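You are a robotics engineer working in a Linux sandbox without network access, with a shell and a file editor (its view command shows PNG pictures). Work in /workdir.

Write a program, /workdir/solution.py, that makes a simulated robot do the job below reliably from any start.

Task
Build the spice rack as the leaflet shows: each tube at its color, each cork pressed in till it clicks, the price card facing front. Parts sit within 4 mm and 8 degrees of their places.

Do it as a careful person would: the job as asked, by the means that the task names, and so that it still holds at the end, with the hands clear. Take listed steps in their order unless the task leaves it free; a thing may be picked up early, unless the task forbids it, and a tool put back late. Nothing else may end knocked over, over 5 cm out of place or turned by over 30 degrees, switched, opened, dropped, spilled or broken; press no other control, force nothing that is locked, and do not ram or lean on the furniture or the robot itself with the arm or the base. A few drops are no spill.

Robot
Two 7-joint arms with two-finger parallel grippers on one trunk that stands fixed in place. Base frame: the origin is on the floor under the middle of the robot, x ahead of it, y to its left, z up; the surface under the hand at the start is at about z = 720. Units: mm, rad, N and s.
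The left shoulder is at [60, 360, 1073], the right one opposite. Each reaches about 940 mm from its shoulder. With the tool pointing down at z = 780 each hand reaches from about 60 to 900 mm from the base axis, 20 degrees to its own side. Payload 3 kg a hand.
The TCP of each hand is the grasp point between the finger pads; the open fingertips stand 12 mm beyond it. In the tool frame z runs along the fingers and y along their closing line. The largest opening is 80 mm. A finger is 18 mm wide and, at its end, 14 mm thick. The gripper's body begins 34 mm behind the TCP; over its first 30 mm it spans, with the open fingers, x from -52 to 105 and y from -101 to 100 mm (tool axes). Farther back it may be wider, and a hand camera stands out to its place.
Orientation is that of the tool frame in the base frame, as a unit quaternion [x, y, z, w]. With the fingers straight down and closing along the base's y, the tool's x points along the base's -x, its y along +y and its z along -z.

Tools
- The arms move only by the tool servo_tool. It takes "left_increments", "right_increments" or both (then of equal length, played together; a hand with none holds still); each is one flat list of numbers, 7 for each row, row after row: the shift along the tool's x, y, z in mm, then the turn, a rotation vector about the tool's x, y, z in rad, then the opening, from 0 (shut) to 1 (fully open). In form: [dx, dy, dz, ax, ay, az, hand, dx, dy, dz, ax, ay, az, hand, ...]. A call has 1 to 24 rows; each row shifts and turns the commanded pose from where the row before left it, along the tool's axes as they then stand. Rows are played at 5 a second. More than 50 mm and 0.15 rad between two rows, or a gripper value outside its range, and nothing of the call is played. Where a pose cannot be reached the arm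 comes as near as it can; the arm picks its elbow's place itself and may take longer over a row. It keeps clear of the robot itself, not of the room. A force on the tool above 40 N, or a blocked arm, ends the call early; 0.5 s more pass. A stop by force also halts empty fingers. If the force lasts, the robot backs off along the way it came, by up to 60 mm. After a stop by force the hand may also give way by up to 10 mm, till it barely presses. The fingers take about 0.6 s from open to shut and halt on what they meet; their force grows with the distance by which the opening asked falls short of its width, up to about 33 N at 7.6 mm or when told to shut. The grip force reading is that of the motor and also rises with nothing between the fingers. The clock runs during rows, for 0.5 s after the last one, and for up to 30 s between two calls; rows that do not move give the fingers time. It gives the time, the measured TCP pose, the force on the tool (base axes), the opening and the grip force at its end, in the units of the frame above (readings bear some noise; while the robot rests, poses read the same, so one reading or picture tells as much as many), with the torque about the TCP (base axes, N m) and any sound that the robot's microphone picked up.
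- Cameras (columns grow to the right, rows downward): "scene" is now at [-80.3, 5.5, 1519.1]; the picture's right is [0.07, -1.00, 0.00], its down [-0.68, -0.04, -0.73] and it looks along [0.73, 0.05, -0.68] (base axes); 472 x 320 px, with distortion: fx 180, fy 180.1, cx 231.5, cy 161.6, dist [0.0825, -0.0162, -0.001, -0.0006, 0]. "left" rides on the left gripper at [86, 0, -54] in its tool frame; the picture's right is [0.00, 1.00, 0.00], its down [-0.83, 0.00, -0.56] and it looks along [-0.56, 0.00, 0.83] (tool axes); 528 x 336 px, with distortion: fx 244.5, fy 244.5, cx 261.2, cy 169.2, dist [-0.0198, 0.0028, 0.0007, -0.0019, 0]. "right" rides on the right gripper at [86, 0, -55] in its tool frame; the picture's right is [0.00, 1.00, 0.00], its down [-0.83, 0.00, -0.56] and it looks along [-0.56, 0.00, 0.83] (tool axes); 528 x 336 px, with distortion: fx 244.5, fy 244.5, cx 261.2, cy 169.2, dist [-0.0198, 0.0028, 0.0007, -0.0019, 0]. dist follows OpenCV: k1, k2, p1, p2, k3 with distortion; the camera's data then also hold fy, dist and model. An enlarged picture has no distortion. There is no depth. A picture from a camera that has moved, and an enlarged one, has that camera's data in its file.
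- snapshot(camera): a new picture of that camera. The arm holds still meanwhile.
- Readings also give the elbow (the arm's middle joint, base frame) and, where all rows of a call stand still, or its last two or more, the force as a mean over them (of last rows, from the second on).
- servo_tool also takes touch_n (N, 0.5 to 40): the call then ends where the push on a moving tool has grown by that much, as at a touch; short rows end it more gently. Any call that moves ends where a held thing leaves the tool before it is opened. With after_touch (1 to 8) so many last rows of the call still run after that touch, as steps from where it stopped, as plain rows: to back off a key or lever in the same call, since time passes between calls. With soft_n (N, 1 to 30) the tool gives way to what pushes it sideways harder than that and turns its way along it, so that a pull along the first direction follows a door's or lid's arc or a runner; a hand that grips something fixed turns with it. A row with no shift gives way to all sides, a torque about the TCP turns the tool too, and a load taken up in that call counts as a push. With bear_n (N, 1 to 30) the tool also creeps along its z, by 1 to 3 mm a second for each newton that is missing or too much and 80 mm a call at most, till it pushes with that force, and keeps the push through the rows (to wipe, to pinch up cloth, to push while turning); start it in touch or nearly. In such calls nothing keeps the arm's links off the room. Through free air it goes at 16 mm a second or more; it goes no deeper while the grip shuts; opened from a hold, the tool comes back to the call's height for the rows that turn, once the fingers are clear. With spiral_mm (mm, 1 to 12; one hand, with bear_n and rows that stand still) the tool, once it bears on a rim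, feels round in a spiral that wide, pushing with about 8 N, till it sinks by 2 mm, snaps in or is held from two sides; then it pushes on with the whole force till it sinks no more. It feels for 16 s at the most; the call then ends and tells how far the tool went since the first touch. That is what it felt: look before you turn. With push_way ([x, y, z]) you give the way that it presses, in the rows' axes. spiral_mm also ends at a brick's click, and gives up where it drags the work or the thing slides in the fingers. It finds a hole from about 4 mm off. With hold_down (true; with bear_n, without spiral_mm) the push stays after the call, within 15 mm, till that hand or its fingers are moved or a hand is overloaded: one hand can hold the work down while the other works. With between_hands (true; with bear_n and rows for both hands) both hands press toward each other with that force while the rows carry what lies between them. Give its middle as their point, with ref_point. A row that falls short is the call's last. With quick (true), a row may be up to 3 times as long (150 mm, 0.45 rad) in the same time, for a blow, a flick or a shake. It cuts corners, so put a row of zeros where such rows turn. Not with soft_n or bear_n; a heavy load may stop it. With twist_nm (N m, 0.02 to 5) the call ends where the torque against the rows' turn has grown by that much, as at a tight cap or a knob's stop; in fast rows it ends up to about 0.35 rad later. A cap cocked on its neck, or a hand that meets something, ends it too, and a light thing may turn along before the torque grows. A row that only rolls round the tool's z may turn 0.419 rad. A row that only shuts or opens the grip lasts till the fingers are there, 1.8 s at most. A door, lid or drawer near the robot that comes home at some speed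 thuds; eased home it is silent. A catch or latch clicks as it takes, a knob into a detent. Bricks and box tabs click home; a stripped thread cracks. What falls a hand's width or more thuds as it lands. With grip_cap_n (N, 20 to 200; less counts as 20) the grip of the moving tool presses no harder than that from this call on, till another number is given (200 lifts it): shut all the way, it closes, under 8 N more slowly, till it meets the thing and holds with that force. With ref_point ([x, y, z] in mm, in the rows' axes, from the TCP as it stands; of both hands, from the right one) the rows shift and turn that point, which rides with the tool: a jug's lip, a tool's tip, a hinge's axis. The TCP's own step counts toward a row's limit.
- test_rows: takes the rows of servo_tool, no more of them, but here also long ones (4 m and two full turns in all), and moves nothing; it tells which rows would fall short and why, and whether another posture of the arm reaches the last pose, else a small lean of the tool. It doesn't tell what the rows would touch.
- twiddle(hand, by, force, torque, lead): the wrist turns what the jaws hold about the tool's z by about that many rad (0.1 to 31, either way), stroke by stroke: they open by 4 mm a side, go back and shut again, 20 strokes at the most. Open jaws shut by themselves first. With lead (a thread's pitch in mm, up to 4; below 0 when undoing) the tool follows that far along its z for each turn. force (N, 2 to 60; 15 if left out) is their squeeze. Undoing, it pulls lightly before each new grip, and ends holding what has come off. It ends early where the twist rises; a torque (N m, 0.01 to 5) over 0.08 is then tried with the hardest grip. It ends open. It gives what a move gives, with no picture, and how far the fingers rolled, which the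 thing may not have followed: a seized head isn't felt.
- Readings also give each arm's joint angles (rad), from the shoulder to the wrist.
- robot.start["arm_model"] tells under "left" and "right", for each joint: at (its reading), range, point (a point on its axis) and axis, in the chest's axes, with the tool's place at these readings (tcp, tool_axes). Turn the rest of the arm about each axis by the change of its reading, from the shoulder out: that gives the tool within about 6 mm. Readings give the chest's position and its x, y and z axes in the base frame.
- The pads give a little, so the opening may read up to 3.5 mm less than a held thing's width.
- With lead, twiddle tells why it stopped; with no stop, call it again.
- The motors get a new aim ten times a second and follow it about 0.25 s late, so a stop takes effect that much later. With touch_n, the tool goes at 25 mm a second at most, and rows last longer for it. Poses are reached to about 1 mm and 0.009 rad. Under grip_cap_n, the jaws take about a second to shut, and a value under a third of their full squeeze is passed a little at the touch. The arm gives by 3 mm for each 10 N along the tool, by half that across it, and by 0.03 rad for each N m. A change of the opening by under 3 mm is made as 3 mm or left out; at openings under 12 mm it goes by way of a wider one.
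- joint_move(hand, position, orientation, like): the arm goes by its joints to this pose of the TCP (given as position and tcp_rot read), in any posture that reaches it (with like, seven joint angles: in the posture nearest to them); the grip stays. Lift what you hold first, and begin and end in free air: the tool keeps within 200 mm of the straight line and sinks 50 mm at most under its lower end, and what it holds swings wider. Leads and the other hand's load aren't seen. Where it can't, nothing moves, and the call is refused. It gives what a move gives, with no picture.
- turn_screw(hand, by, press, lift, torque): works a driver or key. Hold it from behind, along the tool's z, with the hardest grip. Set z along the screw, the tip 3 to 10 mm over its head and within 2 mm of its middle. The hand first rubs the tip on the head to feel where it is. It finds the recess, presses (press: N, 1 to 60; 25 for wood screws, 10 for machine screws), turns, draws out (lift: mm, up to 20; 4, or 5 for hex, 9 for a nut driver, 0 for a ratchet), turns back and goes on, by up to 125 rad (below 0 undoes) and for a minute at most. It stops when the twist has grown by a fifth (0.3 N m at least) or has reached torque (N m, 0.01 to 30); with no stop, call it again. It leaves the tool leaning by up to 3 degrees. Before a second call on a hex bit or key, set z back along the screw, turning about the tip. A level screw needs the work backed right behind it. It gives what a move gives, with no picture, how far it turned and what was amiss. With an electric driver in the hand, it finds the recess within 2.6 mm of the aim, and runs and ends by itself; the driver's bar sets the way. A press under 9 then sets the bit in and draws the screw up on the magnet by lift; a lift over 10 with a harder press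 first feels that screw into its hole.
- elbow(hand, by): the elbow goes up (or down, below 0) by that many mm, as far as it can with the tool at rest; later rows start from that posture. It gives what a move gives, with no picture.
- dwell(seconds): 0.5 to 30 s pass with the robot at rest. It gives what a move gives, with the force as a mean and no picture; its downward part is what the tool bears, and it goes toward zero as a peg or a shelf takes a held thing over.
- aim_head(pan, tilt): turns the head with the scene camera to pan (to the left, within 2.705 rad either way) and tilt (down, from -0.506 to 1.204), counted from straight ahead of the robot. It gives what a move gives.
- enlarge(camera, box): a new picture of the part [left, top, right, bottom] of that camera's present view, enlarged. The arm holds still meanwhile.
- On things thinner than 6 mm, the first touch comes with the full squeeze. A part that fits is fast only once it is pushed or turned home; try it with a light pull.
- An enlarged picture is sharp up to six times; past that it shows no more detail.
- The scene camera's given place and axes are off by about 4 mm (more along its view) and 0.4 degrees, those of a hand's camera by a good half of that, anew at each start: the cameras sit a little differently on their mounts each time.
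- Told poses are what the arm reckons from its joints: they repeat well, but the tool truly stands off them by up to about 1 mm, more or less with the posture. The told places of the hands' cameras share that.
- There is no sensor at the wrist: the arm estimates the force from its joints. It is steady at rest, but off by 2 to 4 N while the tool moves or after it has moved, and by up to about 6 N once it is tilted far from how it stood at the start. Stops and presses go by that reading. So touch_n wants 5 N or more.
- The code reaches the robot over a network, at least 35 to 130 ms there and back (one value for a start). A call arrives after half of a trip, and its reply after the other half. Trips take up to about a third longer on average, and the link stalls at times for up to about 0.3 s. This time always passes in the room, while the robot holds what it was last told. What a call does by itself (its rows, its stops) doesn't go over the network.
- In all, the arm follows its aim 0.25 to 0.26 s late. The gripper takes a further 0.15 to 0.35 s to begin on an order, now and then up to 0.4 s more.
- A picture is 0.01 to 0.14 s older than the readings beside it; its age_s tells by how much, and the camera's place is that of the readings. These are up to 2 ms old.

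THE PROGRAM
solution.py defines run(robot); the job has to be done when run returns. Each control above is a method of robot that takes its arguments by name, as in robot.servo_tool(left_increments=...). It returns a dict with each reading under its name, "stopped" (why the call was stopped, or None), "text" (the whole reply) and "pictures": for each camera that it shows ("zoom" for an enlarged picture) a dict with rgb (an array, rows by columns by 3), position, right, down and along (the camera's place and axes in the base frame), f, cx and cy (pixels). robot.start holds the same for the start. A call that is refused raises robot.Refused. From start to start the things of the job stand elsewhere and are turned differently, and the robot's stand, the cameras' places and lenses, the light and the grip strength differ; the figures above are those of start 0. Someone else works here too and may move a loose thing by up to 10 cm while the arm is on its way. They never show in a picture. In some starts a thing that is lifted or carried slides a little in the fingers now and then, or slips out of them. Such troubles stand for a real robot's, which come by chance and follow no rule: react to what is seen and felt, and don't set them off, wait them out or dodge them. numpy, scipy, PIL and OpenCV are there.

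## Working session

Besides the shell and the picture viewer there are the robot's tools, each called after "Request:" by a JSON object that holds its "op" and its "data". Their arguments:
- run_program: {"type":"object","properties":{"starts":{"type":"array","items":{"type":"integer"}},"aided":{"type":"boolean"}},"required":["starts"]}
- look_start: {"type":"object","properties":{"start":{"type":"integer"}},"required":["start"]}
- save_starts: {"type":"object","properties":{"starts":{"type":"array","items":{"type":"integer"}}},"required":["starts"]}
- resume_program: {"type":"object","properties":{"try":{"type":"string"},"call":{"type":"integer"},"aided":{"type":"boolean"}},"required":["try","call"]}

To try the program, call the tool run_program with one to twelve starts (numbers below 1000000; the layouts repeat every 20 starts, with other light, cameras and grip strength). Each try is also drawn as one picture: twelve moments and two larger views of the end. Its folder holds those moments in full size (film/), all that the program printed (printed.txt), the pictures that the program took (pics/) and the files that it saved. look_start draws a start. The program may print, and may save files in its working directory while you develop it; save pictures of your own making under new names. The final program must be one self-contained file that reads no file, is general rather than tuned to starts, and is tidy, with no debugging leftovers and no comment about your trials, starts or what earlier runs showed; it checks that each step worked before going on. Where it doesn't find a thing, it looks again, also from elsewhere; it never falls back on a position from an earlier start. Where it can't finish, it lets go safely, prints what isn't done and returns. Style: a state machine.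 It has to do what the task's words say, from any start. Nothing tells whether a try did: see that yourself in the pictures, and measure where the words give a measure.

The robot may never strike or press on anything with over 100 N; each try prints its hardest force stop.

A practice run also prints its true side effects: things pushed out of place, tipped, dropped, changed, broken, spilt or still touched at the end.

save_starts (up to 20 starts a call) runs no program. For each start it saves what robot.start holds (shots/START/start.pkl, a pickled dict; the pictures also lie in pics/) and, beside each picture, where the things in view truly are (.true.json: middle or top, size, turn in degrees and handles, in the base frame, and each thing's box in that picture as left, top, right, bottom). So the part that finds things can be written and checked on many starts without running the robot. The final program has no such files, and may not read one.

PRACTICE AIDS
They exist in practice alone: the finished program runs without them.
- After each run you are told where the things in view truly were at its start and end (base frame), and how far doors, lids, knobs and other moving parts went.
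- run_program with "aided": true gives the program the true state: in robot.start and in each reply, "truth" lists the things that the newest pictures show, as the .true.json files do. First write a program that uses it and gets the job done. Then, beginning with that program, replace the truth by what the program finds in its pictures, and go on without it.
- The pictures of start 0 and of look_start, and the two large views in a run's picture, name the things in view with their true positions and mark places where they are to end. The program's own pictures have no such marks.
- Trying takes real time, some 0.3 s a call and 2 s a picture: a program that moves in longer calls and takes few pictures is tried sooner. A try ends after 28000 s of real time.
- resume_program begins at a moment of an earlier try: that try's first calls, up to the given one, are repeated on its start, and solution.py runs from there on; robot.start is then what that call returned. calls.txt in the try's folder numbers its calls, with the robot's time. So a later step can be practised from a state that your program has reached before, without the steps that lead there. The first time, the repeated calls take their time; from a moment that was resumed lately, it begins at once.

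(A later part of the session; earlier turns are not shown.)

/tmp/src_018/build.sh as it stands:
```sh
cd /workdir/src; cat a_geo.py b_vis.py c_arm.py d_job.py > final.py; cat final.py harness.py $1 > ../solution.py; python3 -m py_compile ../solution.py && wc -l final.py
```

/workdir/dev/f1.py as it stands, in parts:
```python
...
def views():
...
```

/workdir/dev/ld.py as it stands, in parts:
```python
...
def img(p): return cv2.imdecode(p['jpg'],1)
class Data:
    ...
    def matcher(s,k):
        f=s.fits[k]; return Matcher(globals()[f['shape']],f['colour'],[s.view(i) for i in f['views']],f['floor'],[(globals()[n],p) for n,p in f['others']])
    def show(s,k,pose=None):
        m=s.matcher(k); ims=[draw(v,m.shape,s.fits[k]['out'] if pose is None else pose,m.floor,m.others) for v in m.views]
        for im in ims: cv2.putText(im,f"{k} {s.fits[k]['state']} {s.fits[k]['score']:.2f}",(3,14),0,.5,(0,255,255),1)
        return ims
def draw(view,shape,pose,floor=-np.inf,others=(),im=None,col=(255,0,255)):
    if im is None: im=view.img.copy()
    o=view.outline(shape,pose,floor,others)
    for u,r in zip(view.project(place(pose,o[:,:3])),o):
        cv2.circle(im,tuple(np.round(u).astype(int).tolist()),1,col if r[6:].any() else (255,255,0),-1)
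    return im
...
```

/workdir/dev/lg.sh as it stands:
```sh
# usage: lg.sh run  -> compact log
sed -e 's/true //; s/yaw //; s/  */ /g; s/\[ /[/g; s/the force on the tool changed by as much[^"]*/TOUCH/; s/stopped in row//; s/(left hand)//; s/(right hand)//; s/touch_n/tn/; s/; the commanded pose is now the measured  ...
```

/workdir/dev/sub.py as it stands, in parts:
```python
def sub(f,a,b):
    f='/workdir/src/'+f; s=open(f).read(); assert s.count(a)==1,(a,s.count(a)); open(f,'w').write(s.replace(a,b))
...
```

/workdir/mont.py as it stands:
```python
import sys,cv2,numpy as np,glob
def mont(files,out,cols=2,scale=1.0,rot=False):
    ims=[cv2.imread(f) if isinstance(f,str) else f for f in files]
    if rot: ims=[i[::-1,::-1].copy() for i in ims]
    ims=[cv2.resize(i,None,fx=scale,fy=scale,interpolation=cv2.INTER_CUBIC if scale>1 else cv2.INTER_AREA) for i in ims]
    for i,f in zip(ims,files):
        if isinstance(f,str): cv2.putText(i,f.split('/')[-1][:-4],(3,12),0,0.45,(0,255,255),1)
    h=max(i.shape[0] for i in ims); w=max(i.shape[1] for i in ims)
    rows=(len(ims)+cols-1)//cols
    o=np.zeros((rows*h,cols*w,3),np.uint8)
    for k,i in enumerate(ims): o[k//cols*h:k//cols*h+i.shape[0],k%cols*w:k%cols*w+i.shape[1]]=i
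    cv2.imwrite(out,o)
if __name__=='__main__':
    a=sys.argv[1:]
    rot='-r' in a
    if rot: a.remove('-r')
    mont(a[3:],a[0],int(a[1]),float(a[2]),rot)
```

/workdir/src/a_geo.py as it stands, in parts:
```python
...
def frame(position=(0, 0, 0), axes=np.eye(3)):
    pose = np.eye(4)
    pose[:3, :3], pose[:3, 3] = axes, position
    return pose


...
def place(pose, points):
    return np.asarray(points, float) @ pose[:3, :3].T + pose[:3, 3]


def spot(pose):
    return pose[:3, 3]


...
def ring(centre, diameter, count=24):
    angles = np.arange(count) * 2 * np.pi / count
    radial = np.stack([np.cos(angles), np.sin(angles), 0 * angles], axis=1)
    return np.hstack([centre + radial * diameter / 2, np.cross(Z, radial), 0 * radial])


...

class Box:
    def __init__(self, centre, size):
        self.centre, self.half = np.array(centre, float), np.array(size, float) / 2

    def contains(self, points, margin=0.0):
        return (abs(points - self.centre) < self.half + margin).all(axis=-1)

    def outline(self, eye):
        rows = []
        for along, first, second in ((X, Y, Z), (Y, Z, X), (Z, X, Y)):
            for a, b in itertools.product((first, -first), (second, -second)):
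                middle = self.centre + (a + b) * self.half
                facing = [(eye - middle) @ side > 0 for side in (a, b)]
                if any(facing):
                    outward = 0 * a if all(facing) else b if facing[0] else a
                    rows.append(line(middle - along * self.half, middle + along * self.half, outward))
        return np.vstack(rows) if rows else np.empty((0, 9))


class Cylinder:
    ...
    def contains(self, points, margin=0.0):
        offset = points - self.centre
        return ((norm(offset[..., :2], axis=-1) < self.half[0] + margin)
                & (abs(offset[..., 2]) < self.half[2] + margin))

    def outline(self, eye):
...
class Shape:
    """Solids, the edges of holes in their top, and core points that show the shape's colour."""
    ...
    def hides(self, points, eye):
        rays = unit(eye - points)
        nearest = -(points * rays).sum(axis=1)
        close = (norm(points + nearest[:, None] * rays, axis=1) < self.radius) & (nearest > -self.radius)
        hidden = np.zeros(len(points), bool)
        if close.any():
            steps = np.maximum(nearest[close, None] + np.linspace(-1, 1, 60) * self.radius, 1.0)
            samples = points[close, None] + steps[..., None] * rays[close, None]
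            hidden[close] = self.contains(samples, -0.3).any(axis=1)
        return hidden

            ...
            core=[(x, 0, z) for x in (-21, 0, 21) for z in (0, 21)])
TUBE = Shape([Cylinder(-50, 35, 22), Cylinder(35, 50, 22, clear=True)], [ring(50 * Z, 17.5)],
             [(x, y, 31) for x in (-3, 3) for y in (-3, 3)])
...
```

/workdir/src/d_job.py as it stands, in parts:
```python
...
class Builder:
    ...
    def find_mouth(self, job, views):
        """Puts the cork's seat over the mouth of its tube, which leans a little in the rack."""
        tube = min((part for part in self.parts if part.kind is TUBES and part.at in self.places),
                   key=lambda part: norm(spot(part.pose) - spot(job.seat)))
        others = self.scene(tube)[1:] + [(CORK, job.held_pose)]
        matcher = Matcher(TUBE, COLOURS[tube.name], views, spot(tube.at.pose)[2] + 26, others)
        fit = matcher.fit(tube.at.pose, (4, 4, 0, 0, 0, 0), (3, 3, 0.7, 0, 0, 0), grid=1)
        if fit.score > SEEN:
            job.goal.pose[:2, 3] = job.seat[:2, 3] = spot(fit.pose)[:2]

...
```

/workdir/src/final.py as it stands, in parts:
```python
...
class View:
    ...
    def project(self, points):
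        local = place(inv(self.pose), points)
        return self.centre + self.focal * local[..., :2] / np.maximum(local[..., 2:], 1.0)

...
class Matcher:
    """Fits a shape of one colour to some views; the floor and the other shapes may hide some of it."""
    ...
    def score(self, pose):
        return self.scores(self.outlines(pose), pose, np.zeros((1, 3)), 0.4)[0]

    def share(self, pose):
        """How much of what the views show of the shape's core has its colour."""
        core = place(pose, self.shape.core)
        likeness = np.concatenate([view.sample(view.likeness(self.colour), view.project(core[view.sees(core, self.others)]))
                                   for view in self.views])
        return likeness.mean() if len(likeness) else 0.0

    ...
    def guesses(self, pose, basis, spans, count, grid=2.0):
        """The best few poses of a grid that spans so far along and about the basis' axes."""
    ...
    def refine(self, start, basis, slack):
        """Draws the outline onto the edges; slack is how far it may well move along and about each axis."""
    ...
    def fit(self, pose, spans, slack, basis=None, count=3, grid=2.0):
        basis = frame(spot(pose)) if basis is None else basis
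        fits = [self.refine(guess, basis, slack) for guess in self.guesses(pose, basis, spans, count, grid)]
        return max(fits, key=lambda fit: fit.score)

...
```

Request:
{"op": "run_program", "data": {"starts": [10], "aided": true}}

```text
start 10: the program ran to its end; ended at 850 s after 537 calls; force stops 0; side effects: none; picture: runs/022_start10/film.png
truly, at the start (base frame, mm): dark rack end middle [672.0, 305.0, 767.0], turned -90.0 degrees; dark rack end middle [672.0, 375.0, 767.0], turned -90.0 degrees; holed rack rail middle [677.0, 70.0, 745.0], turned -90.0 degrees; yellow turmeric tube middle [857.0, 393.0, 779.0], turned -90.0 degrees; red paprika tube middle [767.0, 341.0, 779.0], turned -90.0 degrees; green matcha tube middle [857.0, 289.0, 779.0], turned -90.0 degrees; cream garlic tube middle [767.0, 445.0, 779.0], turned -90.0 degrees; brown cacao tube middle [767.0, 289.0, 779.0], turned -90.0 degrees; pink rock salt tube middle [857.0, 341.0, 779.0], turned -90.0 degrees; black nigella tube middle [767.0, 393.0, 779.0], turned -90.0 degrees; purple beet tube middle [857.0, 445.0, 779.0], turned -90.0 degrees; spice price card middle [667.0, -175.0, 754.0], turned -90.0 degrees; cork stopper middle [747.0, -155.0, 744.0], turned 90.0 degrees; cork stopper middle [747.0, -207.0, 744.0], turned 90.0 degrees; cork stopper middle [747.0, -259.0, 744.0], turned 90.0 degrees; cork stopper middle [747.0, -311.0, 744.0], turned 90.0 degrees
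truly, at the end (base frame, mm): dark rack end middle [825.0, -82.0, 772.0], turned -90.0 degrees; dark rack end middle [824.0, 222.0, 772.0], turned -90.0 degrees; holed rack rail middle [825.0, 70.0, 801.0], turned -90.0 degrees; yellow turmeric tube middle [825.0, 190.0, 785.0], turned -147.0 degrees; red paprika tube middle [824.0, 156.0, 785.0], turned -144.0 degrees; green matcha tube middle [824.0, 122.0, 785.0], turned -140.0 degrees; cream garlic tube middle [825.0, 87.0, 785.0], turned -152.0 degrees; brown cacao tube middle [824.0, 53.0, 785.0], turned -139.0 degrees; pink rock salt tube middle [825.0, 19.0, 785.0], turned -145.0 degrees; black nigella tube middle [825.0, -15.0, 785.0], turned -149.0 degrees; purple beet tube middle [825.0, -49.0, 785.0], turned -152.0 degrees; spice price card middle [781.0, 71.0, 760.0], turned -90.0 degrees; cork stopper middle [825.0, 190.0, 837.0], turned 64.0 degrees; cork stopper middle [825.0, 87.0, 837.0], turned 124.0 degrees; cork stopper middle [825.0, 19.0, 837.0], turned 136.0 degrees; cork stopper middle [825.0, -15.0, 837.0], turned 139.0 degrees
the rack is built
```

```bash
cd /workdir; python3 dev/sm.py 022 2>/dev/null | cut -c1-200; grep ^base runs/022_start10/log.txt; grep -E 'fit[0-9]+ BASE' runs/022_start10/log.txt | tail -n +18 | sed -E 's/.* s=([0-9.]+).* d \[([^]]*)\] \[([^]]*)\].*/\1:\2/; s/ +/ /g' | awk '{printf "%s,%s,%s | ", $1,$2,$3}'; echo; grep -E '  insert' runs/022_start10/log.txt | sed -E 's/.*short ([-0-9.]+).*err/\1/; s/ +/ /g' | tr '\n' ';'
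```

```text
022_start10
endl y-82 #29: h(-4,17,40) spiral[-0.1,-0.2,-9.5] in1.2 
endl y222 #52: h(-8,23,12) spiral[-4.0,0.4,-10.9] in0.0 
corkl y156 #324: h(-6,14,30) MISS14.9 h(-7,14,30) in1.5 click 
cardr y71 #512: h(-9,13,45) in0.2 end 850.0 calls 537
base (array([812.5,  70.6, 737.6]), [0.02, 0.01, -0.08]) [[86.8, -0.6, -55.8], [85.1, 1.0, -55.7]]
0.87:-1.2,0.4,-0. | 0.88:-1.2,0.3,-0. | 0.85:-1.3,0.4,-0. | 0.82:-1.3,0.5,-0. | 0.80:-1.3,0.6,-0. | 0.80:-1.1,0.4,-0. | 0.81:-1.2,0.4,-0. | 0.79:-1.2,0.3,-0. | 0.79:-1.3,0.3,-0. | 0.77:-1.5,0.,-0. | 0.75:-1.6,0.1,-0. | 0.76:-1.5,-0.,-0. | 0.77:-0.9,0.8,-0. | 0.78:-0.8,0.9,-0. | 0.78:-0.5,0.6,-0. | 0.69:-0.5,1.3,-0. | 0.71:-0.3,1.3,-0. | 0.68:-0.5,1.4,-0. | 0.66:-0.4,1.3,-0. | 0.63:-0.3,1.3,-0. | 0.71:-0.5,1.5,-0. | 
1.2 [-1. 0. 0.7];0.0 [-1. -0.1 -0.4];0.0 [-0.1 0.6 -0.4];-0.9 [-0.3 0.3 -1.3];-1.1 [-0.1 0.7 -1.5];0.8 [-0.6 0.6 0.3];-1.1 [-0.5 0.6 -1.6];-1.2 [-0.5 0.7 -1.6];-0.8 [-0.4 0.9 -1.3];-0.9 [-0.2 0.3 -1.3];0.2 [-0. 0.7 -0.3];1.4 [ 0.1 -0.1 -0. ];1.3 [ 0.1 52.7 0.6];14.9 [ 0.7 -36.7 14.5];1.5 [ 0.6 -34.5 1.1];-0.4 [ 0.6 52.9 0.1];1.7 [ -0.1 -68.3 1.2];1.6 [0.5 0. 0.2];1.8 [ 1.9 -32.2 1.4];1.4 [ 0.5 0. -0.1];1.6 [-0.1 -0.2 -0.9];1.4 [ 0.2 -32.9 0.9];0.2 [ 0.2 0.2 -0.2];
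```

```bash
cd /workdir; sh dev/lg.sh 022_start10 | awk '/^== end/{c++} /^== rail/{exit} c>=1' | cut -c1-200; sh dev/lg.sh 022_start10 | awk '/^== /{p=0} /^== cork left.*#324|call 324/{p=1} p' | cut -c1-200
```

```text
== end left -> [824.3 -81.5 771.5] call 29 t49
 fit25 END v[15] s=0.78/0.96 at [672.5 305.9 767. ] d [0.1 0.2 0.1] [0. 0. -1.] [672.0, 305.0, 767.0] -90.0 tilt 0 err [0.5 0.9 0. ] 0.2s
 fit26 END v[16, 17] s=0.68/0.84 at [822.6 -81.4 806.4] d [-0.8 0.1 -1.1] [0. -0. 0.] [823.0, -81.0, 806.0] -90.0 tilt 0 err [-0.4 -0.4 0.4] 0.6s
 fit27 END v[16, 17] s=0.72/0.85 at [822.8 -81.4 805.8] d [-0.3 0.1 -0.4] [0. -2. 0.] [823.0, -81.0, 806.0] -90.0 tilt 0 err [-0.2 -0.4 -0.2] 0.4s
 hold [-3.6 0.1 17.1] pitch 40.0 -> INSERT
 #47 t98 l {'tn': 7.0} [816.1, -81.3, 798.1] F[1.7, 0.4, -1.3] gap 11.5 [" 5 : TOUCH"]
 #48 t101 l {'spiral_mm': 4, 'bear_n': 8} [815.8, -82.0, 788.1] F[0.9, 0.4, -0.6] gap 11.5 ['the left: [-0.1, -0.2, -9.5]', ' 2 : it sank and bears again, or is held from two sides']
 insert -> RELEASE short 1.2 clicked False [825.0, -82.0, 772.0] -90.0 tilt 0 err [-1. 0. 0.7]
 fit29 END v[19, 20] s=0.61/0.86 at [824.8 -80.2 771.1] d [0.5 1.2 -5.4] [1.9 0.3 0.4] 0.7s
 verify OK
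== end left -> [824.8 222.5 771.6] call 52 t104
 fit30 END v[21] s=0.80/0.94 at [672.3 375.7 766.8] d [-0.3 -0.3 -0.2] [0. 0. 0.4] [672.0, 375.0, 767.0] -90.0 tilt 0 err [0.3 0.7 -0.2] 0.3s
 fit31 END v[22, 23] s=0.68/0.78 at [823.8 222.2 807.3] d [-1.6 0.1 -0.3] [0. 0. -0.] [825.0, 222.0, 808.0] -90.0 tilt 0 err [-1.2 0.2 -0.7] 0.6s
 fit32 END v[22, 23] s=0.67/0.78 at [823.8 222.2 807.2] d [-1.3 0.1 -0.1] [0. -0.7 0. ] [825.0, 222.0, 808.0] -90.0 tilt 0 err [-1.2 0.2 -0.8] 0.5s
 hold [-8. 0. 22.8] pitch 12.0 -> INSERT
 #70 t130 l {'tn': 7.0} [828.4, 222.7, 806.8] F[0.2, 1.7, 1.2] gap 11.5 [" 4 : TOUCH"]
 #71 t135 l {'spiral_mm': 4, 'bear_n': 8} [825.0, 222.9, 795.6] F[0.5, 1.5, 0.0] gap 11.5 ['the left: [-4.0, 0.4, -10.9]', ' 2 : it sank and bears again, or is held from two sides']
 insert -> RELEASE short 0.0 clicked False [823.0, 223.0, 772.0] -90.0 tilt 0 err [-1. -0.1 -0.4]
 fit34 END v[25, 26] s=0.65/0.88 at [822. 223.2 771.7] d [-2.7 0.6 -4.9] [-0.2 -0.1 0.4] 0.5s
 verify OK
== cork left -> [824.7 155.5 836.6] call 324 t524
 fit90 CORK v[92] s=0.70/1.00 at [747.3 -154.7 744.5] d [0.4 -0.6 0.1] [0. 0. 0.] [747.0, -207.0, 744.0] 90.0 tilt 0 err [0.3 52.3 0.5] 0.2s
 fit91 CORK v[93, 94] s=0.52/0.99 at [816.9 167.6 871.5] d [-0.4 0.1 0.2] [0. -0. 0.] [825.0, 190.0, 837.0] 64.0 tilt 0 err [-8.1 -22.4 34.5] 0.6s
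 fit92 CORK v[93, 94] s=0.53/0.98 at [816.8 167.7 871.9] d [0.7 0.1 0.2] [-0. -3.9 -0. ] [825.0, 190.0, 837.0] 64.0 tilt 0 err [-8.2 -22.3 34.9] 0.3s
 fit94 TUBE v[93, 94] s=0.42/0.36 at [826.5 153. 785.2] d [1.9 -2.6 0.6] [0. 0. -0.] [825.0, 190.0, 837.0] 64.0 tilt 0 err [1.5 -37. -51.8] 0.3s
 hold [-6.5 0.1 14. ] pitch 30.0 -> INSERT
 #343 t558 l {'tn': 7.0} [826.1, 154.6, 862.1] F[1.1, 1.3, 0.9] gap 22.9 [" 5 : TOUCH"]
 insert -> CARRY short 14.9 clicked False [825.0, 190.0, 837.0] 64.0 tilt 0 err [0.7 -36.7 14.5]
 fit95 CORK v[96, 97] s=0.56/0.99 at [817.4 165.1 871.3] d [-0.1 0.1 0. ] [0. -0. 0.] [825.0, 190.0, 837.0] 64.0 tilt 0 err [-7.6 -24.9 34.3] 0.6s
 fit96 CORK v[96, 97] s=0.56/0.99 at [817.4 165.1 871.3] d [-0.1 0.1 0. ] [0. 0. 0.] [825.0, 190.0, 837.0] 64.0 tilt 0 err [-7.6 -24.9 34.3] 0.3s
 fit98 TUBE v[96, 97] s=0.43/0.73 at [824. 156.3 784.5] d [-0.7 0.8 -0.1] [0. 0. -0.] [825.0, 190.0, 837.0] 64.0 tilt 0 err [-1. -33.7 -52.5] 0.3s
 hold [-6.7 0.2 14. ] pitch 30.0 -> INSERT
 #354 t570 l {'tn': 7.0} [825.1, 156.6, 853.6] F[1.9, 1.5, 0.2] gap 22.9 [" 7 : TOUCH"]
 insert -> PRESS short 1.5 clicked False [825.0, 190.0, 837.0] 64.0 tilt 0 err [0.6 -34.5 1.1]
 #355 t572 l {'tn': 22} [825.8, 157.4, 851.2] F[2.1, 0.0, -1.1] gap 22.9 ['heard: snap', " 10 : TOUCH"]
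 press -> RELEASE short -0.8 clicked True [825.0, 190.0, 837.0] 64.0 tilt 0 err [1.4 -33.9 -1.3]
 fit99 CORK v[99, 100] s=0.49/0.98 at [824.7 156.2 837.1] d [0.7 -0.2 -4.5] [0. 0. -0.] 0.6s
 verify OK
```

```bash
cd /workdir; cat > /tmp/a.py <<'E'
exec(open('/workdir/dev/ld.py').read())
D=Data('022_start10'); ims=[]
for k,f in enumerate(D.fits):
    if f['state']=='align' and f['shape']=='TUBE' and f['k'].get('grid')==1:
        m=D.matcher(k); print(k,spot(f['out'])-spot(f['pose']),round(f['score'],2),round(m.share(f['out']),2),[round(Matcher(TUBE,m.colour,[v],m.floor,m.others).score(f['out']),2) for v in m.views])
        if len(ims)<12:
          for v in m.views:
            c=np.clip(v.project(place(f['out'],42*Z)),75,v.size-75).astype(int)
            ims.append(draw(v,TUBE,f['out'],m.floor,m.others)[c[1]-75:c[1]+75,c[0]-75:c[0]+75])
mont(ims,'/tmp/a.png',6,1.7)
E
python3 /tmp/a.py
```

```text
84 [-0.91  0.71  0.3 ] 0.48 0.29 [np.float64(0.5), np.float64(0.36)]
94 [ 1.85 -2.56  0.57] 0.42 0.36 [np.float64(0.46), np.float64(0.29)]
98 [-0.67  0.8  -0.11] 0.43 0.73 [np.float64(0.42), np.float64(0.34)]
108 [-0.45  0.07 -0.15] 0.44 0.89 [np.float64(0.44), np.float64(0.35)]
114 [-0.04  0.62  0.15] 0.54 0.96 [np.float64(0.58), np.float64(0.37)]
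120 [0.43 0.79 0.16] 0.43 0.5 [np.float64(0.43), np.float64(0.33)]
126 [0.26 0.67 0.16] 0.48 0.95 [np.float64(0.54), np.float64(0.29)]
132 [0.28 0.35 0.22] 0.48 0.84 [np.float64(0.5), np.float64(0.32)]
138 [0.62 1.01 0.28] 0.42 0.42 [np.float64(0.46), np.float64(0.25)]
```

View /tmp/a.png

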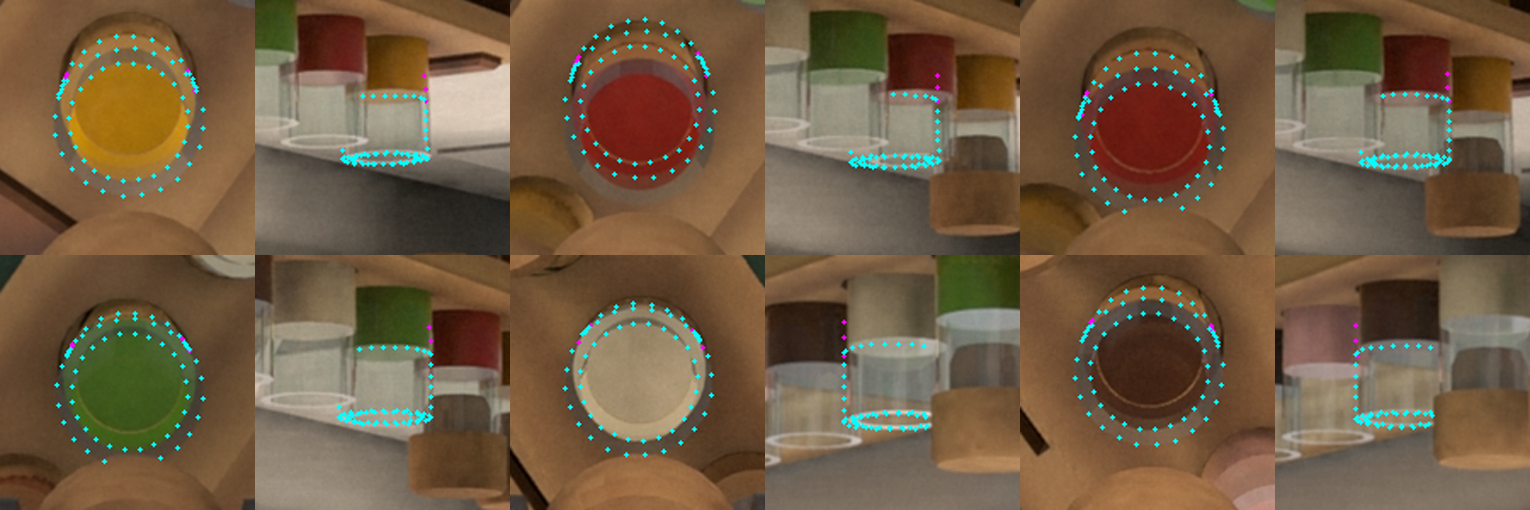

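```bash
cd /workdir; cat > dev/t10.py <<'E'
exec(open('/workdir/dev/ld.py').read())
np.set_printoptions(precision=1)
class Open(Shape):
    def hides(self,p,eye): return Shape(self.solids[:1]).hides(p,eye)
S=[Cylinder(-50,35,22),Cylinder(35,50,22,clear=True)]
V=[TUBE,Open(S,[ring(50*Z,17.4),ring(35*Z,17.4)],TUBE.core),Open(S,[ring(50*Z,17.4),ring(35*Z,16.6)],TUBE.core),Open(S,[ring(50*Z,17.4),ring(35*Z,18.2)],TUBE.core)]
ims=[]
for run in sys.argv[1:]:
    D=Data(run)
    for k,f in enumerate(D.fits):
        if not(f['state']=='align' and f['shape']=='TUBE' and f['k'].get('grid')==1): continue
        m=D.matcher(k); out=str(k)
        for sh in V:
            m.shape=sh; B=frame(spot(f['pose']))
            fits=sorted([m.refine(g,B,f['slack']) for g in m.guesses(f['pose'],B,f['spans'],5,1)],key=lambda x:-x.score)
            b=fits[0]; s2=max([x.score for x in fits if norm(spot(x.pose)-spot(b.pose))>1.2],default=0)
            out+=f" | {(spot(b.pose)-spot(f['pose']))[:2]} {b.score:.2f} {s2:.2f}"
            if sh is V[1] and len(ims)<6:
                v=m.views[0]; c=np.clip(v.project(place(b.pose,42*Z)),65,v.size-65).astype(int)
                im=cv2.resize(v.img[c[1]-65:c[1]+65,c[0]-65:c[0]+65],None,fx=3,fy=3,interpolation=cv2.INTER_CUBIC)
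                for u in v.project(place(b.pose,v.outline(sh,b.pose,m.floor,m.others)[:,:3])): cv2.circle(im,tuple(np.round((u-c+65)*3+1).astype(int).tolist()),1,(255,255,0),-1)
                ims.append(im)
        print(out)
mont(ims[:4],'/tmp/a.png',4,1)
E
python3 dev/t10.py 022
```

```text
84 | [-0.9  0.7] 0.48 0.44 | [-0.9  0.7] 0.50 0.42 | [-0.9  0.7] 0.49 0.41 | [-0.9  0.8] 0.49 0.44
94 | [ 2.  -2.7] 0.43 0.41 | [-0.5  0.9] 0.46 0.41 | [-0.5  1. ] 0.45 0.40 | [-0.5  1. ] 0.46 0.41
98 | [-0.7  0.8] 0.43 0.42 | [-0.7  0.8] 0.47 0.40 | [-0.7  0.8] 0.46 0.40 | [-0.7  0.8] 0.47 0.41
108 | [-0.5  0.1] 0.44 0.42 | [-0.5  0. ] 0.48 0.41 | [-0.5  0.1] 0.47 0.41 | [-0.6  0.2] 0.47 0.42
114 | [-0.   0.6] 0.54 0.49 | [-0.1  0.5] 0.56 0.50 | [-0.2  0.4] 0.54 0.48 | [-0.1  0.5] 0.56 0.51
120 | [0.4 0.8] 0.43 0.42 | [0.5 0.9] 0.43 0.33 | [0.5 0.8] 0.42 0.32 | [0.5 0.8] 0.42 0.34
126 | [0.3 0.7] 0.48 0.40 | [0.2 0.5] 0.49 0.41 | [0.2 0.6] 0.47 0.40 | [0.2 0.6] 0.49 0.41
132 | [0.3 0.4] 0.48 0.40 | [0.3 0.4] 0.49 0.40 | [0.3 0.4] 0.48 0.41 | [0.3 0.4] 0.48 0.43
138 | [0.6 1. ] 0.42 0.40 | [0.6 1. ] 0.45 0.38 | [0.5 0.8] 0.45 0.36 | [0.5 0.9] 0.45 0.39
```

View /tmp/a.png

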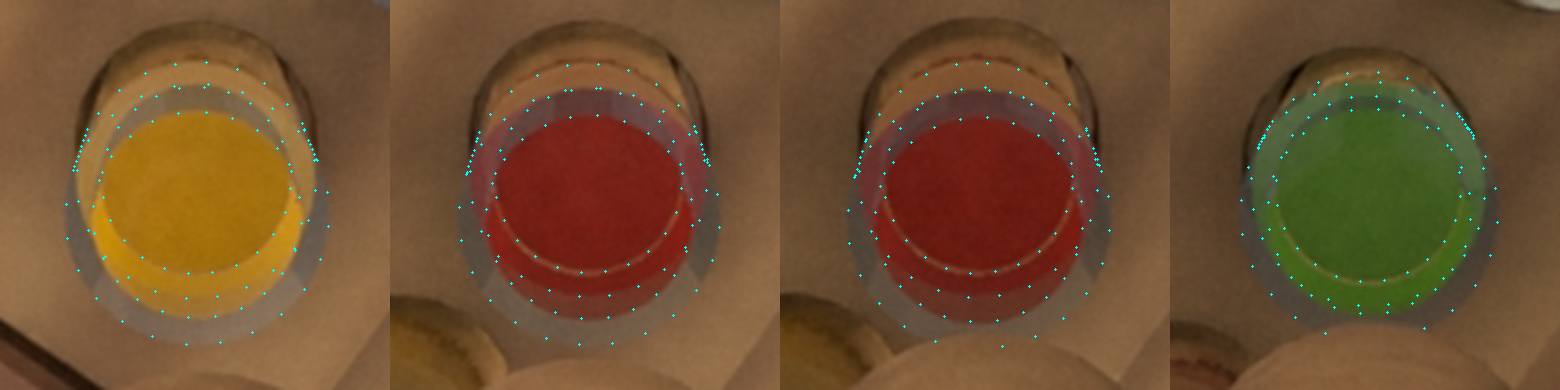

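```bash
cd /workdir; cat > /tmp/e.py <<'E'
exec(open('/workdir/dev/sub.py').read())
sub('a_geo.py','''class Box:
''','''class Box:
    clear = False

''')
sub('a_geo.py','''            hidden[close] = self.contains(samples, -0.3).any(axis=1)
''','''            hidden[close] = np.any([solid.contains(samples, -0.3) for solid in self.solids if not solid.clear], axis=(0, 2))
''')
sub('a_geo.py','[ring(50 * Z, 17.5)],','[ring(35 * Z, 17.4), ring(50 * Z, 17.4)],')
sub('d_job.py','(3, 3, 0.7, 0, 0, 0), grid=1)','(3, 3, 0.7, 0, 0, 0), count=5, grid=1)')
E
python3 /tmp/e.py; sh src/build.sh
cat > dev/refit.py <<'E'
# refit.py run SHAPE : redo the logged fits with the present code
exec(open('/workdir/dev/ld.py').read())
np.set_printoptions(precision=1)
for run in sys.argv[2:]:
    D=Data(run); R={}
    for k,f in enumerate(D.fits):
        if f['shape']!=sys.argv[1]: continue
        m=D.matcher(k); b=m.fit(f['pose'],f['spans'],f['slack'],f['basis'],**f['k'])
        t=f['truth']; e=[np.nan]*2
        if t and norm(spot(f['out'])-t['centre'])<10: e=[norm(spot(p)-t['centre']) for p in (f['out'],b.pose)]
        R.setdefault((f['state'],f['spans']),[]).append([f['score'],b.score,*e,norm(spot(b.pose)-spot(f['out']))])
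    for k,v in R.items(): print(run,k,len(v),'mean',np.nanmean(v,0).round(2).tolist(),'min',np.min(v,0)[:2].round(2).tolist(),'max',np.nanmax(v,0)[2:].round(1).tolist())
E
python3 dev/refit.py TUBE 022 2>/dev/null
```

```text
1247 final.py
022 ('locate', (8, 8, 0, 0, 0, 0)) 8 mean [0.48, 0.49, 0.9, 0.91, 0.05] min [0.4, 0.42] max [1.0, 1.0, 0.1]
022 ('align', (16, 0, 20, 0, 0, 0)) 8 mean [0.51, 0.5, 1.5, 1.84, 0.45] min [0.47, 0.48] max [2.3, 2.3, 1.8]
022 ('align', (16, 0, 20, 0, 22, 0)) 8 mean [0.52, 0.51, 1.03, 1.57, 0.71] min [0.49, 0.49] max [1.6, 2.3, 1.8]
022 ('verify', (2, 2, 8, 0, 0, 0)) 8 mean [0.54, 0.52, nan, nan, 0.29] min [0.52, 0.5] max [nan, nan, 0.7]
022 ('align', (4, 4, 0, 0, 0, 0)) 9 mean [0.46, 0.46, nan, nan, 0.99] min [0.42, 0.42] max [nan, nan, 4.4]
```

```bash
cd /workdir; cat > /tmp/a.py <<'E'
exec(open('/workdir/dev/ld.py').read())
D=Data('022_start10'); ims=D.show(31)+D.show(26)
mont([i[:,130:400] for i in ims],'/tmp/a.png',4,1.45)
E
python3 /tmp/a.py
```

```text
(no output)
```

View /tmp/a.png

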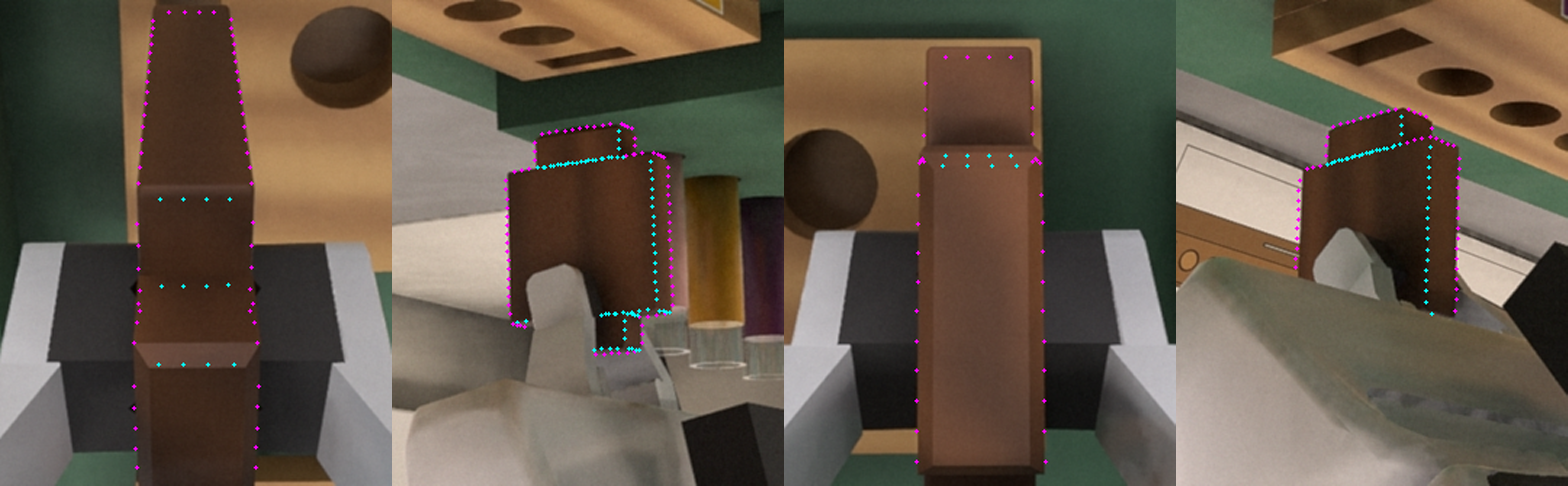

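Request:
{"op": "run_program", "data": {"starts": [11,12,13,14,15,16], "aided": true}}

```text
start 11: the program ran to its end; ended at 835 s after 519 calls; force stops 0; side effects: none; picture: runs/023_start11/film.png
truly, at the start (base frame, mm): dark rack end middle [672.0, 305.0, 767.0], turned -90.0 degrees; dark rack end middle [672.0, 375.0, 767.0], turned -90.0 degrees; holed rack rail middle [677.0, 70.0, 745.0], turned -90.0 degrees; yellow turmeric tube middle [857.0, 393.0, 779.0], turned -90.0 degrees; red paprika tube middle [767.0, 341.0, 779.0], turned -90.0 degrees; green matcha tube middle [857.0, 289.0, 779.0], turned -90.0 degrees; cream garlic tube middle [767.0, 445.0, 779.0], turned -90.0 degrees; brown cacao tube middle [767.0, 289.0, 779.0], turned -90.0 degrees; pink rock salt tube middle [857.0, 341.0, 779.0], turned -90.0 degrees; black nigella tube middle [767.0, 393.0, 779.0], turned -90.0 degrees; purple beet tube middle [857.0, 445.0, 779.0], turned -90.0 degrees; spice price card middle [667.0, -175.0, 754.0], turned -90.0 degrees; cork stopper middle [747.0, -155.0, 744.0], turned 90.0 degrees; cork stopper middle [747.0, -207.0, 744.0], turned 90.0 degrees; cork stopper middle [747.0, -259.0, 744.0], turned 90.0 degrees; cork stopper middle [747.0, -311.0, 744.0], turned 90.0 degrees
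truly, at the end (base frame, mm): dark rack end middle [825.0, -81.0, 772.0], turned -90.0 degrees; dark rack end middle [825.0, 223.0, 772.0], turned -90.0 degrees; holed rack rail middle [825.0, 71.0, 801.0], turned -90.0 degrees; yellow turmeric tube middle [824.0, 191.0, 785.0], turned -146.0 degrees; red paprika tube middle [825.0, 157.0, 785.0], turned -144.0 degrees; green matcha tube middle [824.0, 122.0, 785.0], turned -135.0 degrees; cream garlic tube middle [825.0, 88.0, 785.0], turned -151.0 degrees; brown cacao tube middle [825.0, 53.0, 785.0], turned -138.0 degrees; pink rock salt tube middle [824.0, 19.0, 785.0], turned -139.0 degrees; black nigella tube middle [824.0, -15.0, 785.0], turned -149.0 degrees; purple beet tube middle [825.0, -49.0, 785.0], turned -151.0 degrees; spice price card middle [783.0, 70.0, 760.0], turned -90.0 degrees; cork stopper middle [824.0, 191.0, 837.0], turned 66.0 degrees; cork stopper middle [825.0, 88.0, 837.0], turned 123.0 degrees; cork stopper middle [824.0, 19.0, 837.0], turned 136.0 degrees; cork stopper middle [824.0, -15.0, 837.0], turned 139.0 degrees
the rack is built

start 12: the program ran to its end; ended at 799 s after 515 calls; force stops 0; side effects: none; picture: runs/023_start12/film.png
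truly, at the start (base frame, mm): dark rack end middle [672.0, 305.0, 767.0], turned -90.0 degrees; dark rack end middle [672.0, 375.0, 767.0], turned -90.0 degrees; holed rack rail middle [677.0, 70.0, 745.0], turned -90.0 degrees; yellow turmeric tube middle [857.0, 393.0, 779.0], turned -90.0 degrees; red paprika tube middle [767.0, 341.0, 779.0], turned -90.0 degrees; green matcha tube middle [857.0, 289.0, 779.0], turned -90.0 degrees; cream garlic tube middle [767.0, 445.0, 779.0], turned -90.0 degrees; brown cacao tube middle [767.0, 289.0, 779.0], turned -90.0 degrees; pink rock salt tube middle [857.0, 341.0, 779.0], turned -90.0 degrees; black nigella tube middle [767.0, 393.0, 779.0], turned -90.0 degrees; purple beet tube middle [857.0, 445.0, 779.0], turned -90.0 degrees; spice price card middle [667.0, -175.0, 754.0], turned -90.0 degrees; cork stopper middle [747.0, -155.0, 744.0], turned 90.0 degrees; cork stopper middle [747.0, -207.0, 744.0], turned 90.0 degrees; cork stopper middle [747.0, -259.0, 744.0], turned 90.0 degrees; cork stopper middle [747.0, -311.0, 744.0], turned 90.0 degrees
truly, at the end (base frame, mm): dark rack end middle [824.0, -81.0, 772.0], turned -90.0 degrees; dark rack end middle [824.0, 223.0, 772.0], turned -90.0 degrees; holed rack rail middle [825.0, 71.0, 801.0], turned -90.0 degrees; yellow turmeric tube middle [824.0, 190.0, 785.0], turned -146.0 degrees; red paprika tube middle [824.0, 156.0, 785.0], turned -143.0 degrees; green matcha tube middle [824.0, 122.0, 785.0], turned -140.0 degrees; cream garlic tube middle [825.0, 88.0, 785.0], turned -155.0 degrees; brown cacao tube middle [824.0, 53.0, 785.0], turned -139.0 degrees; pink rock salt tube middle [824.0, 19.0, 785.0], turned -138.0 degrees; black nigella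 tube middle [824.0, -15.0, 785.0], turned -148.0 degrees; purple beet tube middle [824.0, -48.0, 785.0], turned -153.0 degrees; spice price card middle [782.0, 70.0, 760.0], turned -90.0 degrees; cork stopper middle [824.0, 190.0, 837.0], turned 65.0 degrees; cork stopper middle [824.0, 122.0, 837.0], turned 79.0 degrees; cork stopper middle [824.0, 19.0, 837.0], turned 136.0 degrees; cork stopper middle [824.0, -15.0, 837.0], turned 140.0 degrees
the rack is built

start 13: the program ran to its end; ended at 329 s after 148 calls; force stops 0; side effects: none; picture: runs/023_start13/film.png
truly, at the start (base frame, mm): dark rack end middle [672.0, 305.0, 767.0], turned -90.0 degrees; dark rack end middle [672.0, 375.0, 767.0], turned -90.0 degrees; holed rack rail middle [677.0, 70.0, 745.0], turned -90.0 degrees; yellow turmeric tube middle [857.0, 393.0, 779.0], turned -90.0 degrees; red paprika tube middle [767.0, 341.0, 779.0], turned -90.0 degrees; green matcha tube middle [857.0, 289.0, 779.0], turned -90.0 degrees; cream garlic tube middle [767.0, 445.0, 779.0], turned -90.0 degrees; brown cacao tube middle [767.0, 289.0, 779.0], turned -90.0 degrees; pink rock salt tube middle [857.0, 341.0, 779.0], turned -90.0 degrees; black nigella tube middle [767.0, 393.0, 779.0], turned -90.0 degrees; purple beet tube middle [857.0, 445.0, 779.0], turned -90.0 degrees; spice price card middle [667.0, -175.0, 754.0], turned -90.0 degrees; cork stopper middle [747.0, -155.0, 744.0], turned 90.0 degrees; cork stopper middle [747.0, -207.0, 744.0], turned 90.0 degrees; cork stopper middle [747.0, -259.0, 744.0], turned 90.0 degrees; cork stopper middle [747.0, -311.0, 744.0], turned 90.0 degrees
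truly, at the end (base frame, mm): dark rack end middle [672.0, 305.0, 767.0], turned -90.0 degrees; dark rack end middle [672.0, 375.0, 767.0], turned -90.0 degrees; holed rack rail middle [677.0, 70.0, 745.0], turned -90.0 degrees; yellow turmeric tube middle [857.0, 393.0, 779.0], turned -90.0 degrees; red paprika tube middle [767.0, 341.0, 779.0], turned -90.0 degrees; green matcha tube middle [857.0, 289.0, 779.0], turned -90.0 degrees; cream garlic tube middle [767.0, 445.0, 779.0], turned -90.0 degrees; brown cacao tube middle [767.0, 289.0, 779.0], turned -90.0 degrees; pink rock salt tube middle [857.0, 341.0, 779.0], turned -90.0 degrees; black nigella tube middle [767.0, 393.0, 779.0], turned -90.0 degrees; purple beet tube middle [857.0, 445.0, 779.0], turned -90.0 degrees; spice price card middle [667.0, -175.0, 754.0], turned -90.0 degrees; cork stopper middle [747.0, -155.0, 744.0], turned 90.0 degrees; cork stopper middle [747.0, -207.0, 744.0], turned 90.0 degrees; cork stopper middle [747.0, -259.0, 744.0], turned 90.0 degrees; cork stopper middle [747.0, -311.0, 744.0], turned 90.0 degrees
not done: end, end, rail, yellow, red, green, cream, brown, pink, black, purple, cork, cork, cork, cork, cork, cork, cork, cork, card

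start 14: the program ran to its end; ended at 885 s after 561 calls; force stops 0; side effects: none; picture: runs/023_start14/film.png
truly, at the start (base frame, mm): dark rack end middle [672.0, 305.0, 767.0], turned -90.0 degrees; dark rack end middle [672.0, 375.0, 767.0], turned -90.0 degrees; holed rack rail middle [677.0, 70.0, 745.0], turned -90.0 degrees; yellow turmeric tube middle [857.0, 393.0, 779.0], turned -90.0 degrees; red paprika tube middle [767.0, 341.0, 779.0], turned -90.0 degrees; green matcha tube middle [857.0, 289.0, 779.0], turned -90.0 degrees; cream garlic tube middle [767.0, 445.0, 779.0], turned -90.0 degrees; brown cacao tube middle [767.0, 289.0, 779.0], turned -90.0 degrees; pink rock salt tube middle [857.0, 341.0, 779.0], turned -90.0 degrees; black nigella tube middle [767.0, 393.0, 779.0], turned -90.0 degrees; purple beet tube middle [857.0, 445.0, 779.0], turned -90.0 degrees; spice price card middle [667.0, -175.0, 754.0], turned -90.0 degrees; cork stopper middle [747.0, -155.0, 744.0], turned 90.0 degrees; cork stopper middle [747.0, -207.0, 744.0], turned 90.0 degrees; cork stopper middle [747.0, -259.0, 744.0], turned 90.0 degrees; cork stopper middle [747.0, -311.0, 744.0], turned 90.0 degrees
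truly, at the end (base frame, mm): dark rack end middle [824.0, -81.0, 772.0], turned -90.0 degrees; dark rack end middle [823.0, 222.0, 772.0], turned -90.0 degrees; holed rack rail middle [824.0, 70.0, 801.0], turned -90.0 degrees; yellow turmeric tube middle [823.0, 190.0, 785.0], turned -145.0 degrees; red paprika tube middle [824.0, 156.0, 785.0], turned -144.0 degrees; green matcha tube middle [823.0, 122.0, 785.0], turned -136.0 degrees; cream garlic tube middle [824.0, 86.0, 785.0], turned -150.0 degrees; brown cacao tube middle [824.0, 52.0, 785.0], turned -139.0 degrees; pink rock salt tube middle [824.0, 19.0, 785.0], turned -142.0 degrees; black nigella tube middle [823.0, -16.0, 785.0], turned -148.0 degrees; purple beet tube middle [823.0, -49.0, 785.0], turned -161.0 degrees; spice price card middle [782.0, 70.0, 760.0], turned -90.0 degrees; cork stopper middle [823.0, 190.0, 837.0], turned 67.0 degrees; cork stopper middle [823.0, 122.0, 837.0], turned 46.0 degrees; cork stopper middle [823.0, -49.0, 837.0], turned 134.0 degrees; cork stopper middle [824.0, 19.0, 837.0], turned 131.0 degrees
carry: stopped in row 4 (right hand): the held thing left the tool; the commanded pose is now the measured one
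the rack is built

start 15: the program ran to its end; ended at 1349 s after 813 calls; force stops 0; side effects: none; picture: runs/023_start15/film.png
truly, at the start (base frame, mm): dark rack end middle [672.0, 305.0, 767.0], turned -90.0 degrees; dark rack end middle [672.0, 375.0, 767.0], turned -90.0 degrees; holed rack rail middle [677.0, 70.0, 745.0], turned -90.0 degrees; yellow turmeric tube middle [857.0, 393.0, 779.0], turned -90.0 degrees; red paprika tube middle [767.0, 341.0, 779.0], turned -90.0 degrees; green matcha tube middle [857.0, 289.0, 779.0], turned -90.0 degrees; cream garlic tube middle [767.0, 445.0, 779.0], turned -90.0 degrees; brown cacao tube middle [767.0, 289.0, 779.0], turned -90.0 degrees; pink rock salt tube middle [857.0, 341.0, 779.0], turned -90.0 degrees; black nigella tube middle [767.0, 393.0, 779.0], turned -90.0 degrees; purple beet tube middle [857.0, 445.0, 779.0], turned -90.0 degrees; spice price card middle [667.0, -175.0, 754.0], turned -90.0 degrees; cork stopper middle [747.0, -155.0, 744.0], turned 90.0 degrees; cork stopper middle [747.0, -207.0, 744.0], turned 90.0 degrees; cork stopper middle [747.0, -259.0, 744.0], turned 90.0 degrees; cork stopper middle [747.0, -311.0, 744.0], turned 90.0 degrees
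truly, at the end (base frame, mm): dark rack end middle [826.0, -81.0, 772.0], turned -90.0 degrees; dark rack end middle [826.0, 223.0, 772.0], turned -90.0 degrees; holed rack rail middle [826.0, 72.0, 801.0], turned -90.0 degrees; yellow turmeric tube middle [826.0, 191.0, 785.0], turned -141.0 degrees; red paprika tube middle [827.0, 156.0, 785.0], turned -147.0 degrees; green matcha tube middle [826.0, 122.0, 785.0], turned -130.0 degrees; cream garlic tube middle [826.0, 88.0, 785.0], turned -153.0 degrees; brown cacao tube middle [825.0, 54.0, 785.0], turned -141.0 degrees; pink rock salt tube middle [825.0, 20.0, 785.0], turned -145.0 degrees; black nigella tube middle [824.0, -13.0, 785.0], turned -147.0 degrees; purple beet tube middle [824.0, -48.0, 785.0], turned -152.0 degrees; spice price card middle [783.0, 71.0, 760.0], turned -90.0 degrees; cork stopper middle [826.0, 191.0, 837.0], turned 64.0 degrees; cork stopper middle [826.0, 88.0, 837.0], turned 105.0 degrees; cork stopper middle [825.0, 20.0, 837.0], turned 135.0 degrees; cork stopper middle [824.0, -48.0, 837.0], turned 138.0 degrees
grasp: the fingers met something at the cork
grasp: the fingers met something at the cork
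grasp: the fingers met something at the cork
grasp: the fingers met something at the cork
grasp: the fingers met something at the cork
not done: cork, cork, cork

start 16: the program ran to its end; ended at 320 s after 147 calls; force stops 0; side effects: none; picture: runs/023_start16/film.png
truly, at the start (base frame, mm): dark rack end middle [672.0, 305.0, 767.0], turned -90.0 degrees; dark rack end middle [672.0, 375.0, 767.0], turned -90.0 degrees; holed rack rail middle [677.0, 70.0, 745.0], turned -90.0 degrees; yellow turmeric tube middle [857.0, 393.0, 779.0], turned -90.0 degrees; red paprika tube middle [767.0, 341.0, 779.0], turned -90.0 degrees; green matcha tube middle [857.0, 289.0, 779.0], turned -90.0 degrees; cream garlic tube middle [767.0, 445.0, 779.0], turned -90.0 degrees; brown cacao tube middle [767.0, 289.0, 779.0], turned -90.0 degrees; pink rock salt tube middle [857.0, 341.0, 779.0], turned -90.0 degrees; black nigella tube middle [767.0, 393.0, 779.0], turned -90.0 degrees; purple beet tube middle [857.0, 445.0, 779.0], turned -90.0 degrees; spice price card middle [667.0, -175.0, 754.0], turned -90.0 degrees; cork stopper middle [747.0, -155.0, 744.0], turned 90.0 degrees; cork stopper middle [747.0, -207.0, 744.0], turned 90.0 degrees; cork stopper middle [747.0, -259.0, 744.0], turned 90.0 degrees; cork stopper middle [747.0, -311.0, 744.0], turned 90.0 degrees
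truly, at the end (base frame, mm): dark rack end middle [672.0, 305.0, 767.0], turned -90.0 degrees; dark rack end middle [672.0, 375.0, 767.0], turned -90.0 degrees; holed rack rail middle [677.0, 70.0, 745.0], turned -90.0 degrees; yellow turmeric tube middle [857.0, 393.0, 779.0], turned -90.0 degrees; red paprika tube middle [767.0, 341.0, 779.0], turned -90.0 degrees; green matcha tube middle [857.0, 289.0, 779.0], turned -90.0 degrees; cream garlic tube middle [767.0, 445.0, 779.0], turned -90.0 degrees; brown cacao tube middle [767.0, 289.0, 779.0], turned -90.0 degrees; pink rock salt tube middle [857.0, 341.0, 779.0], turned -90.0 degrees; black nigella tube middle [767.0, 393.0, 779.0], turned -90.0 degrees; purple beet tube middle [857.0, 445.0, 779.0], turned -90.0 degrees; spice price card middle [667.0, -175.0, 754.0], turned -90.0 degrees; cork stopper middle [747.0, -155.0, 744.0], turned 90.0 degrees; cork stopper middle [747.0, -207.0, 744.0], turned 90.0 degrees; cork stopper middle [747.0, -259.0, 744.0], turned 90.0 degrees; cork stopper middle [747.0, -311.0, 744.0], turned 90.0 degrees
not done: end, end, rail, yellow, red, green, cream, brown, pink, black, purple, cork, cork, cork, cork, cork, cork, cork, cork, card
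```

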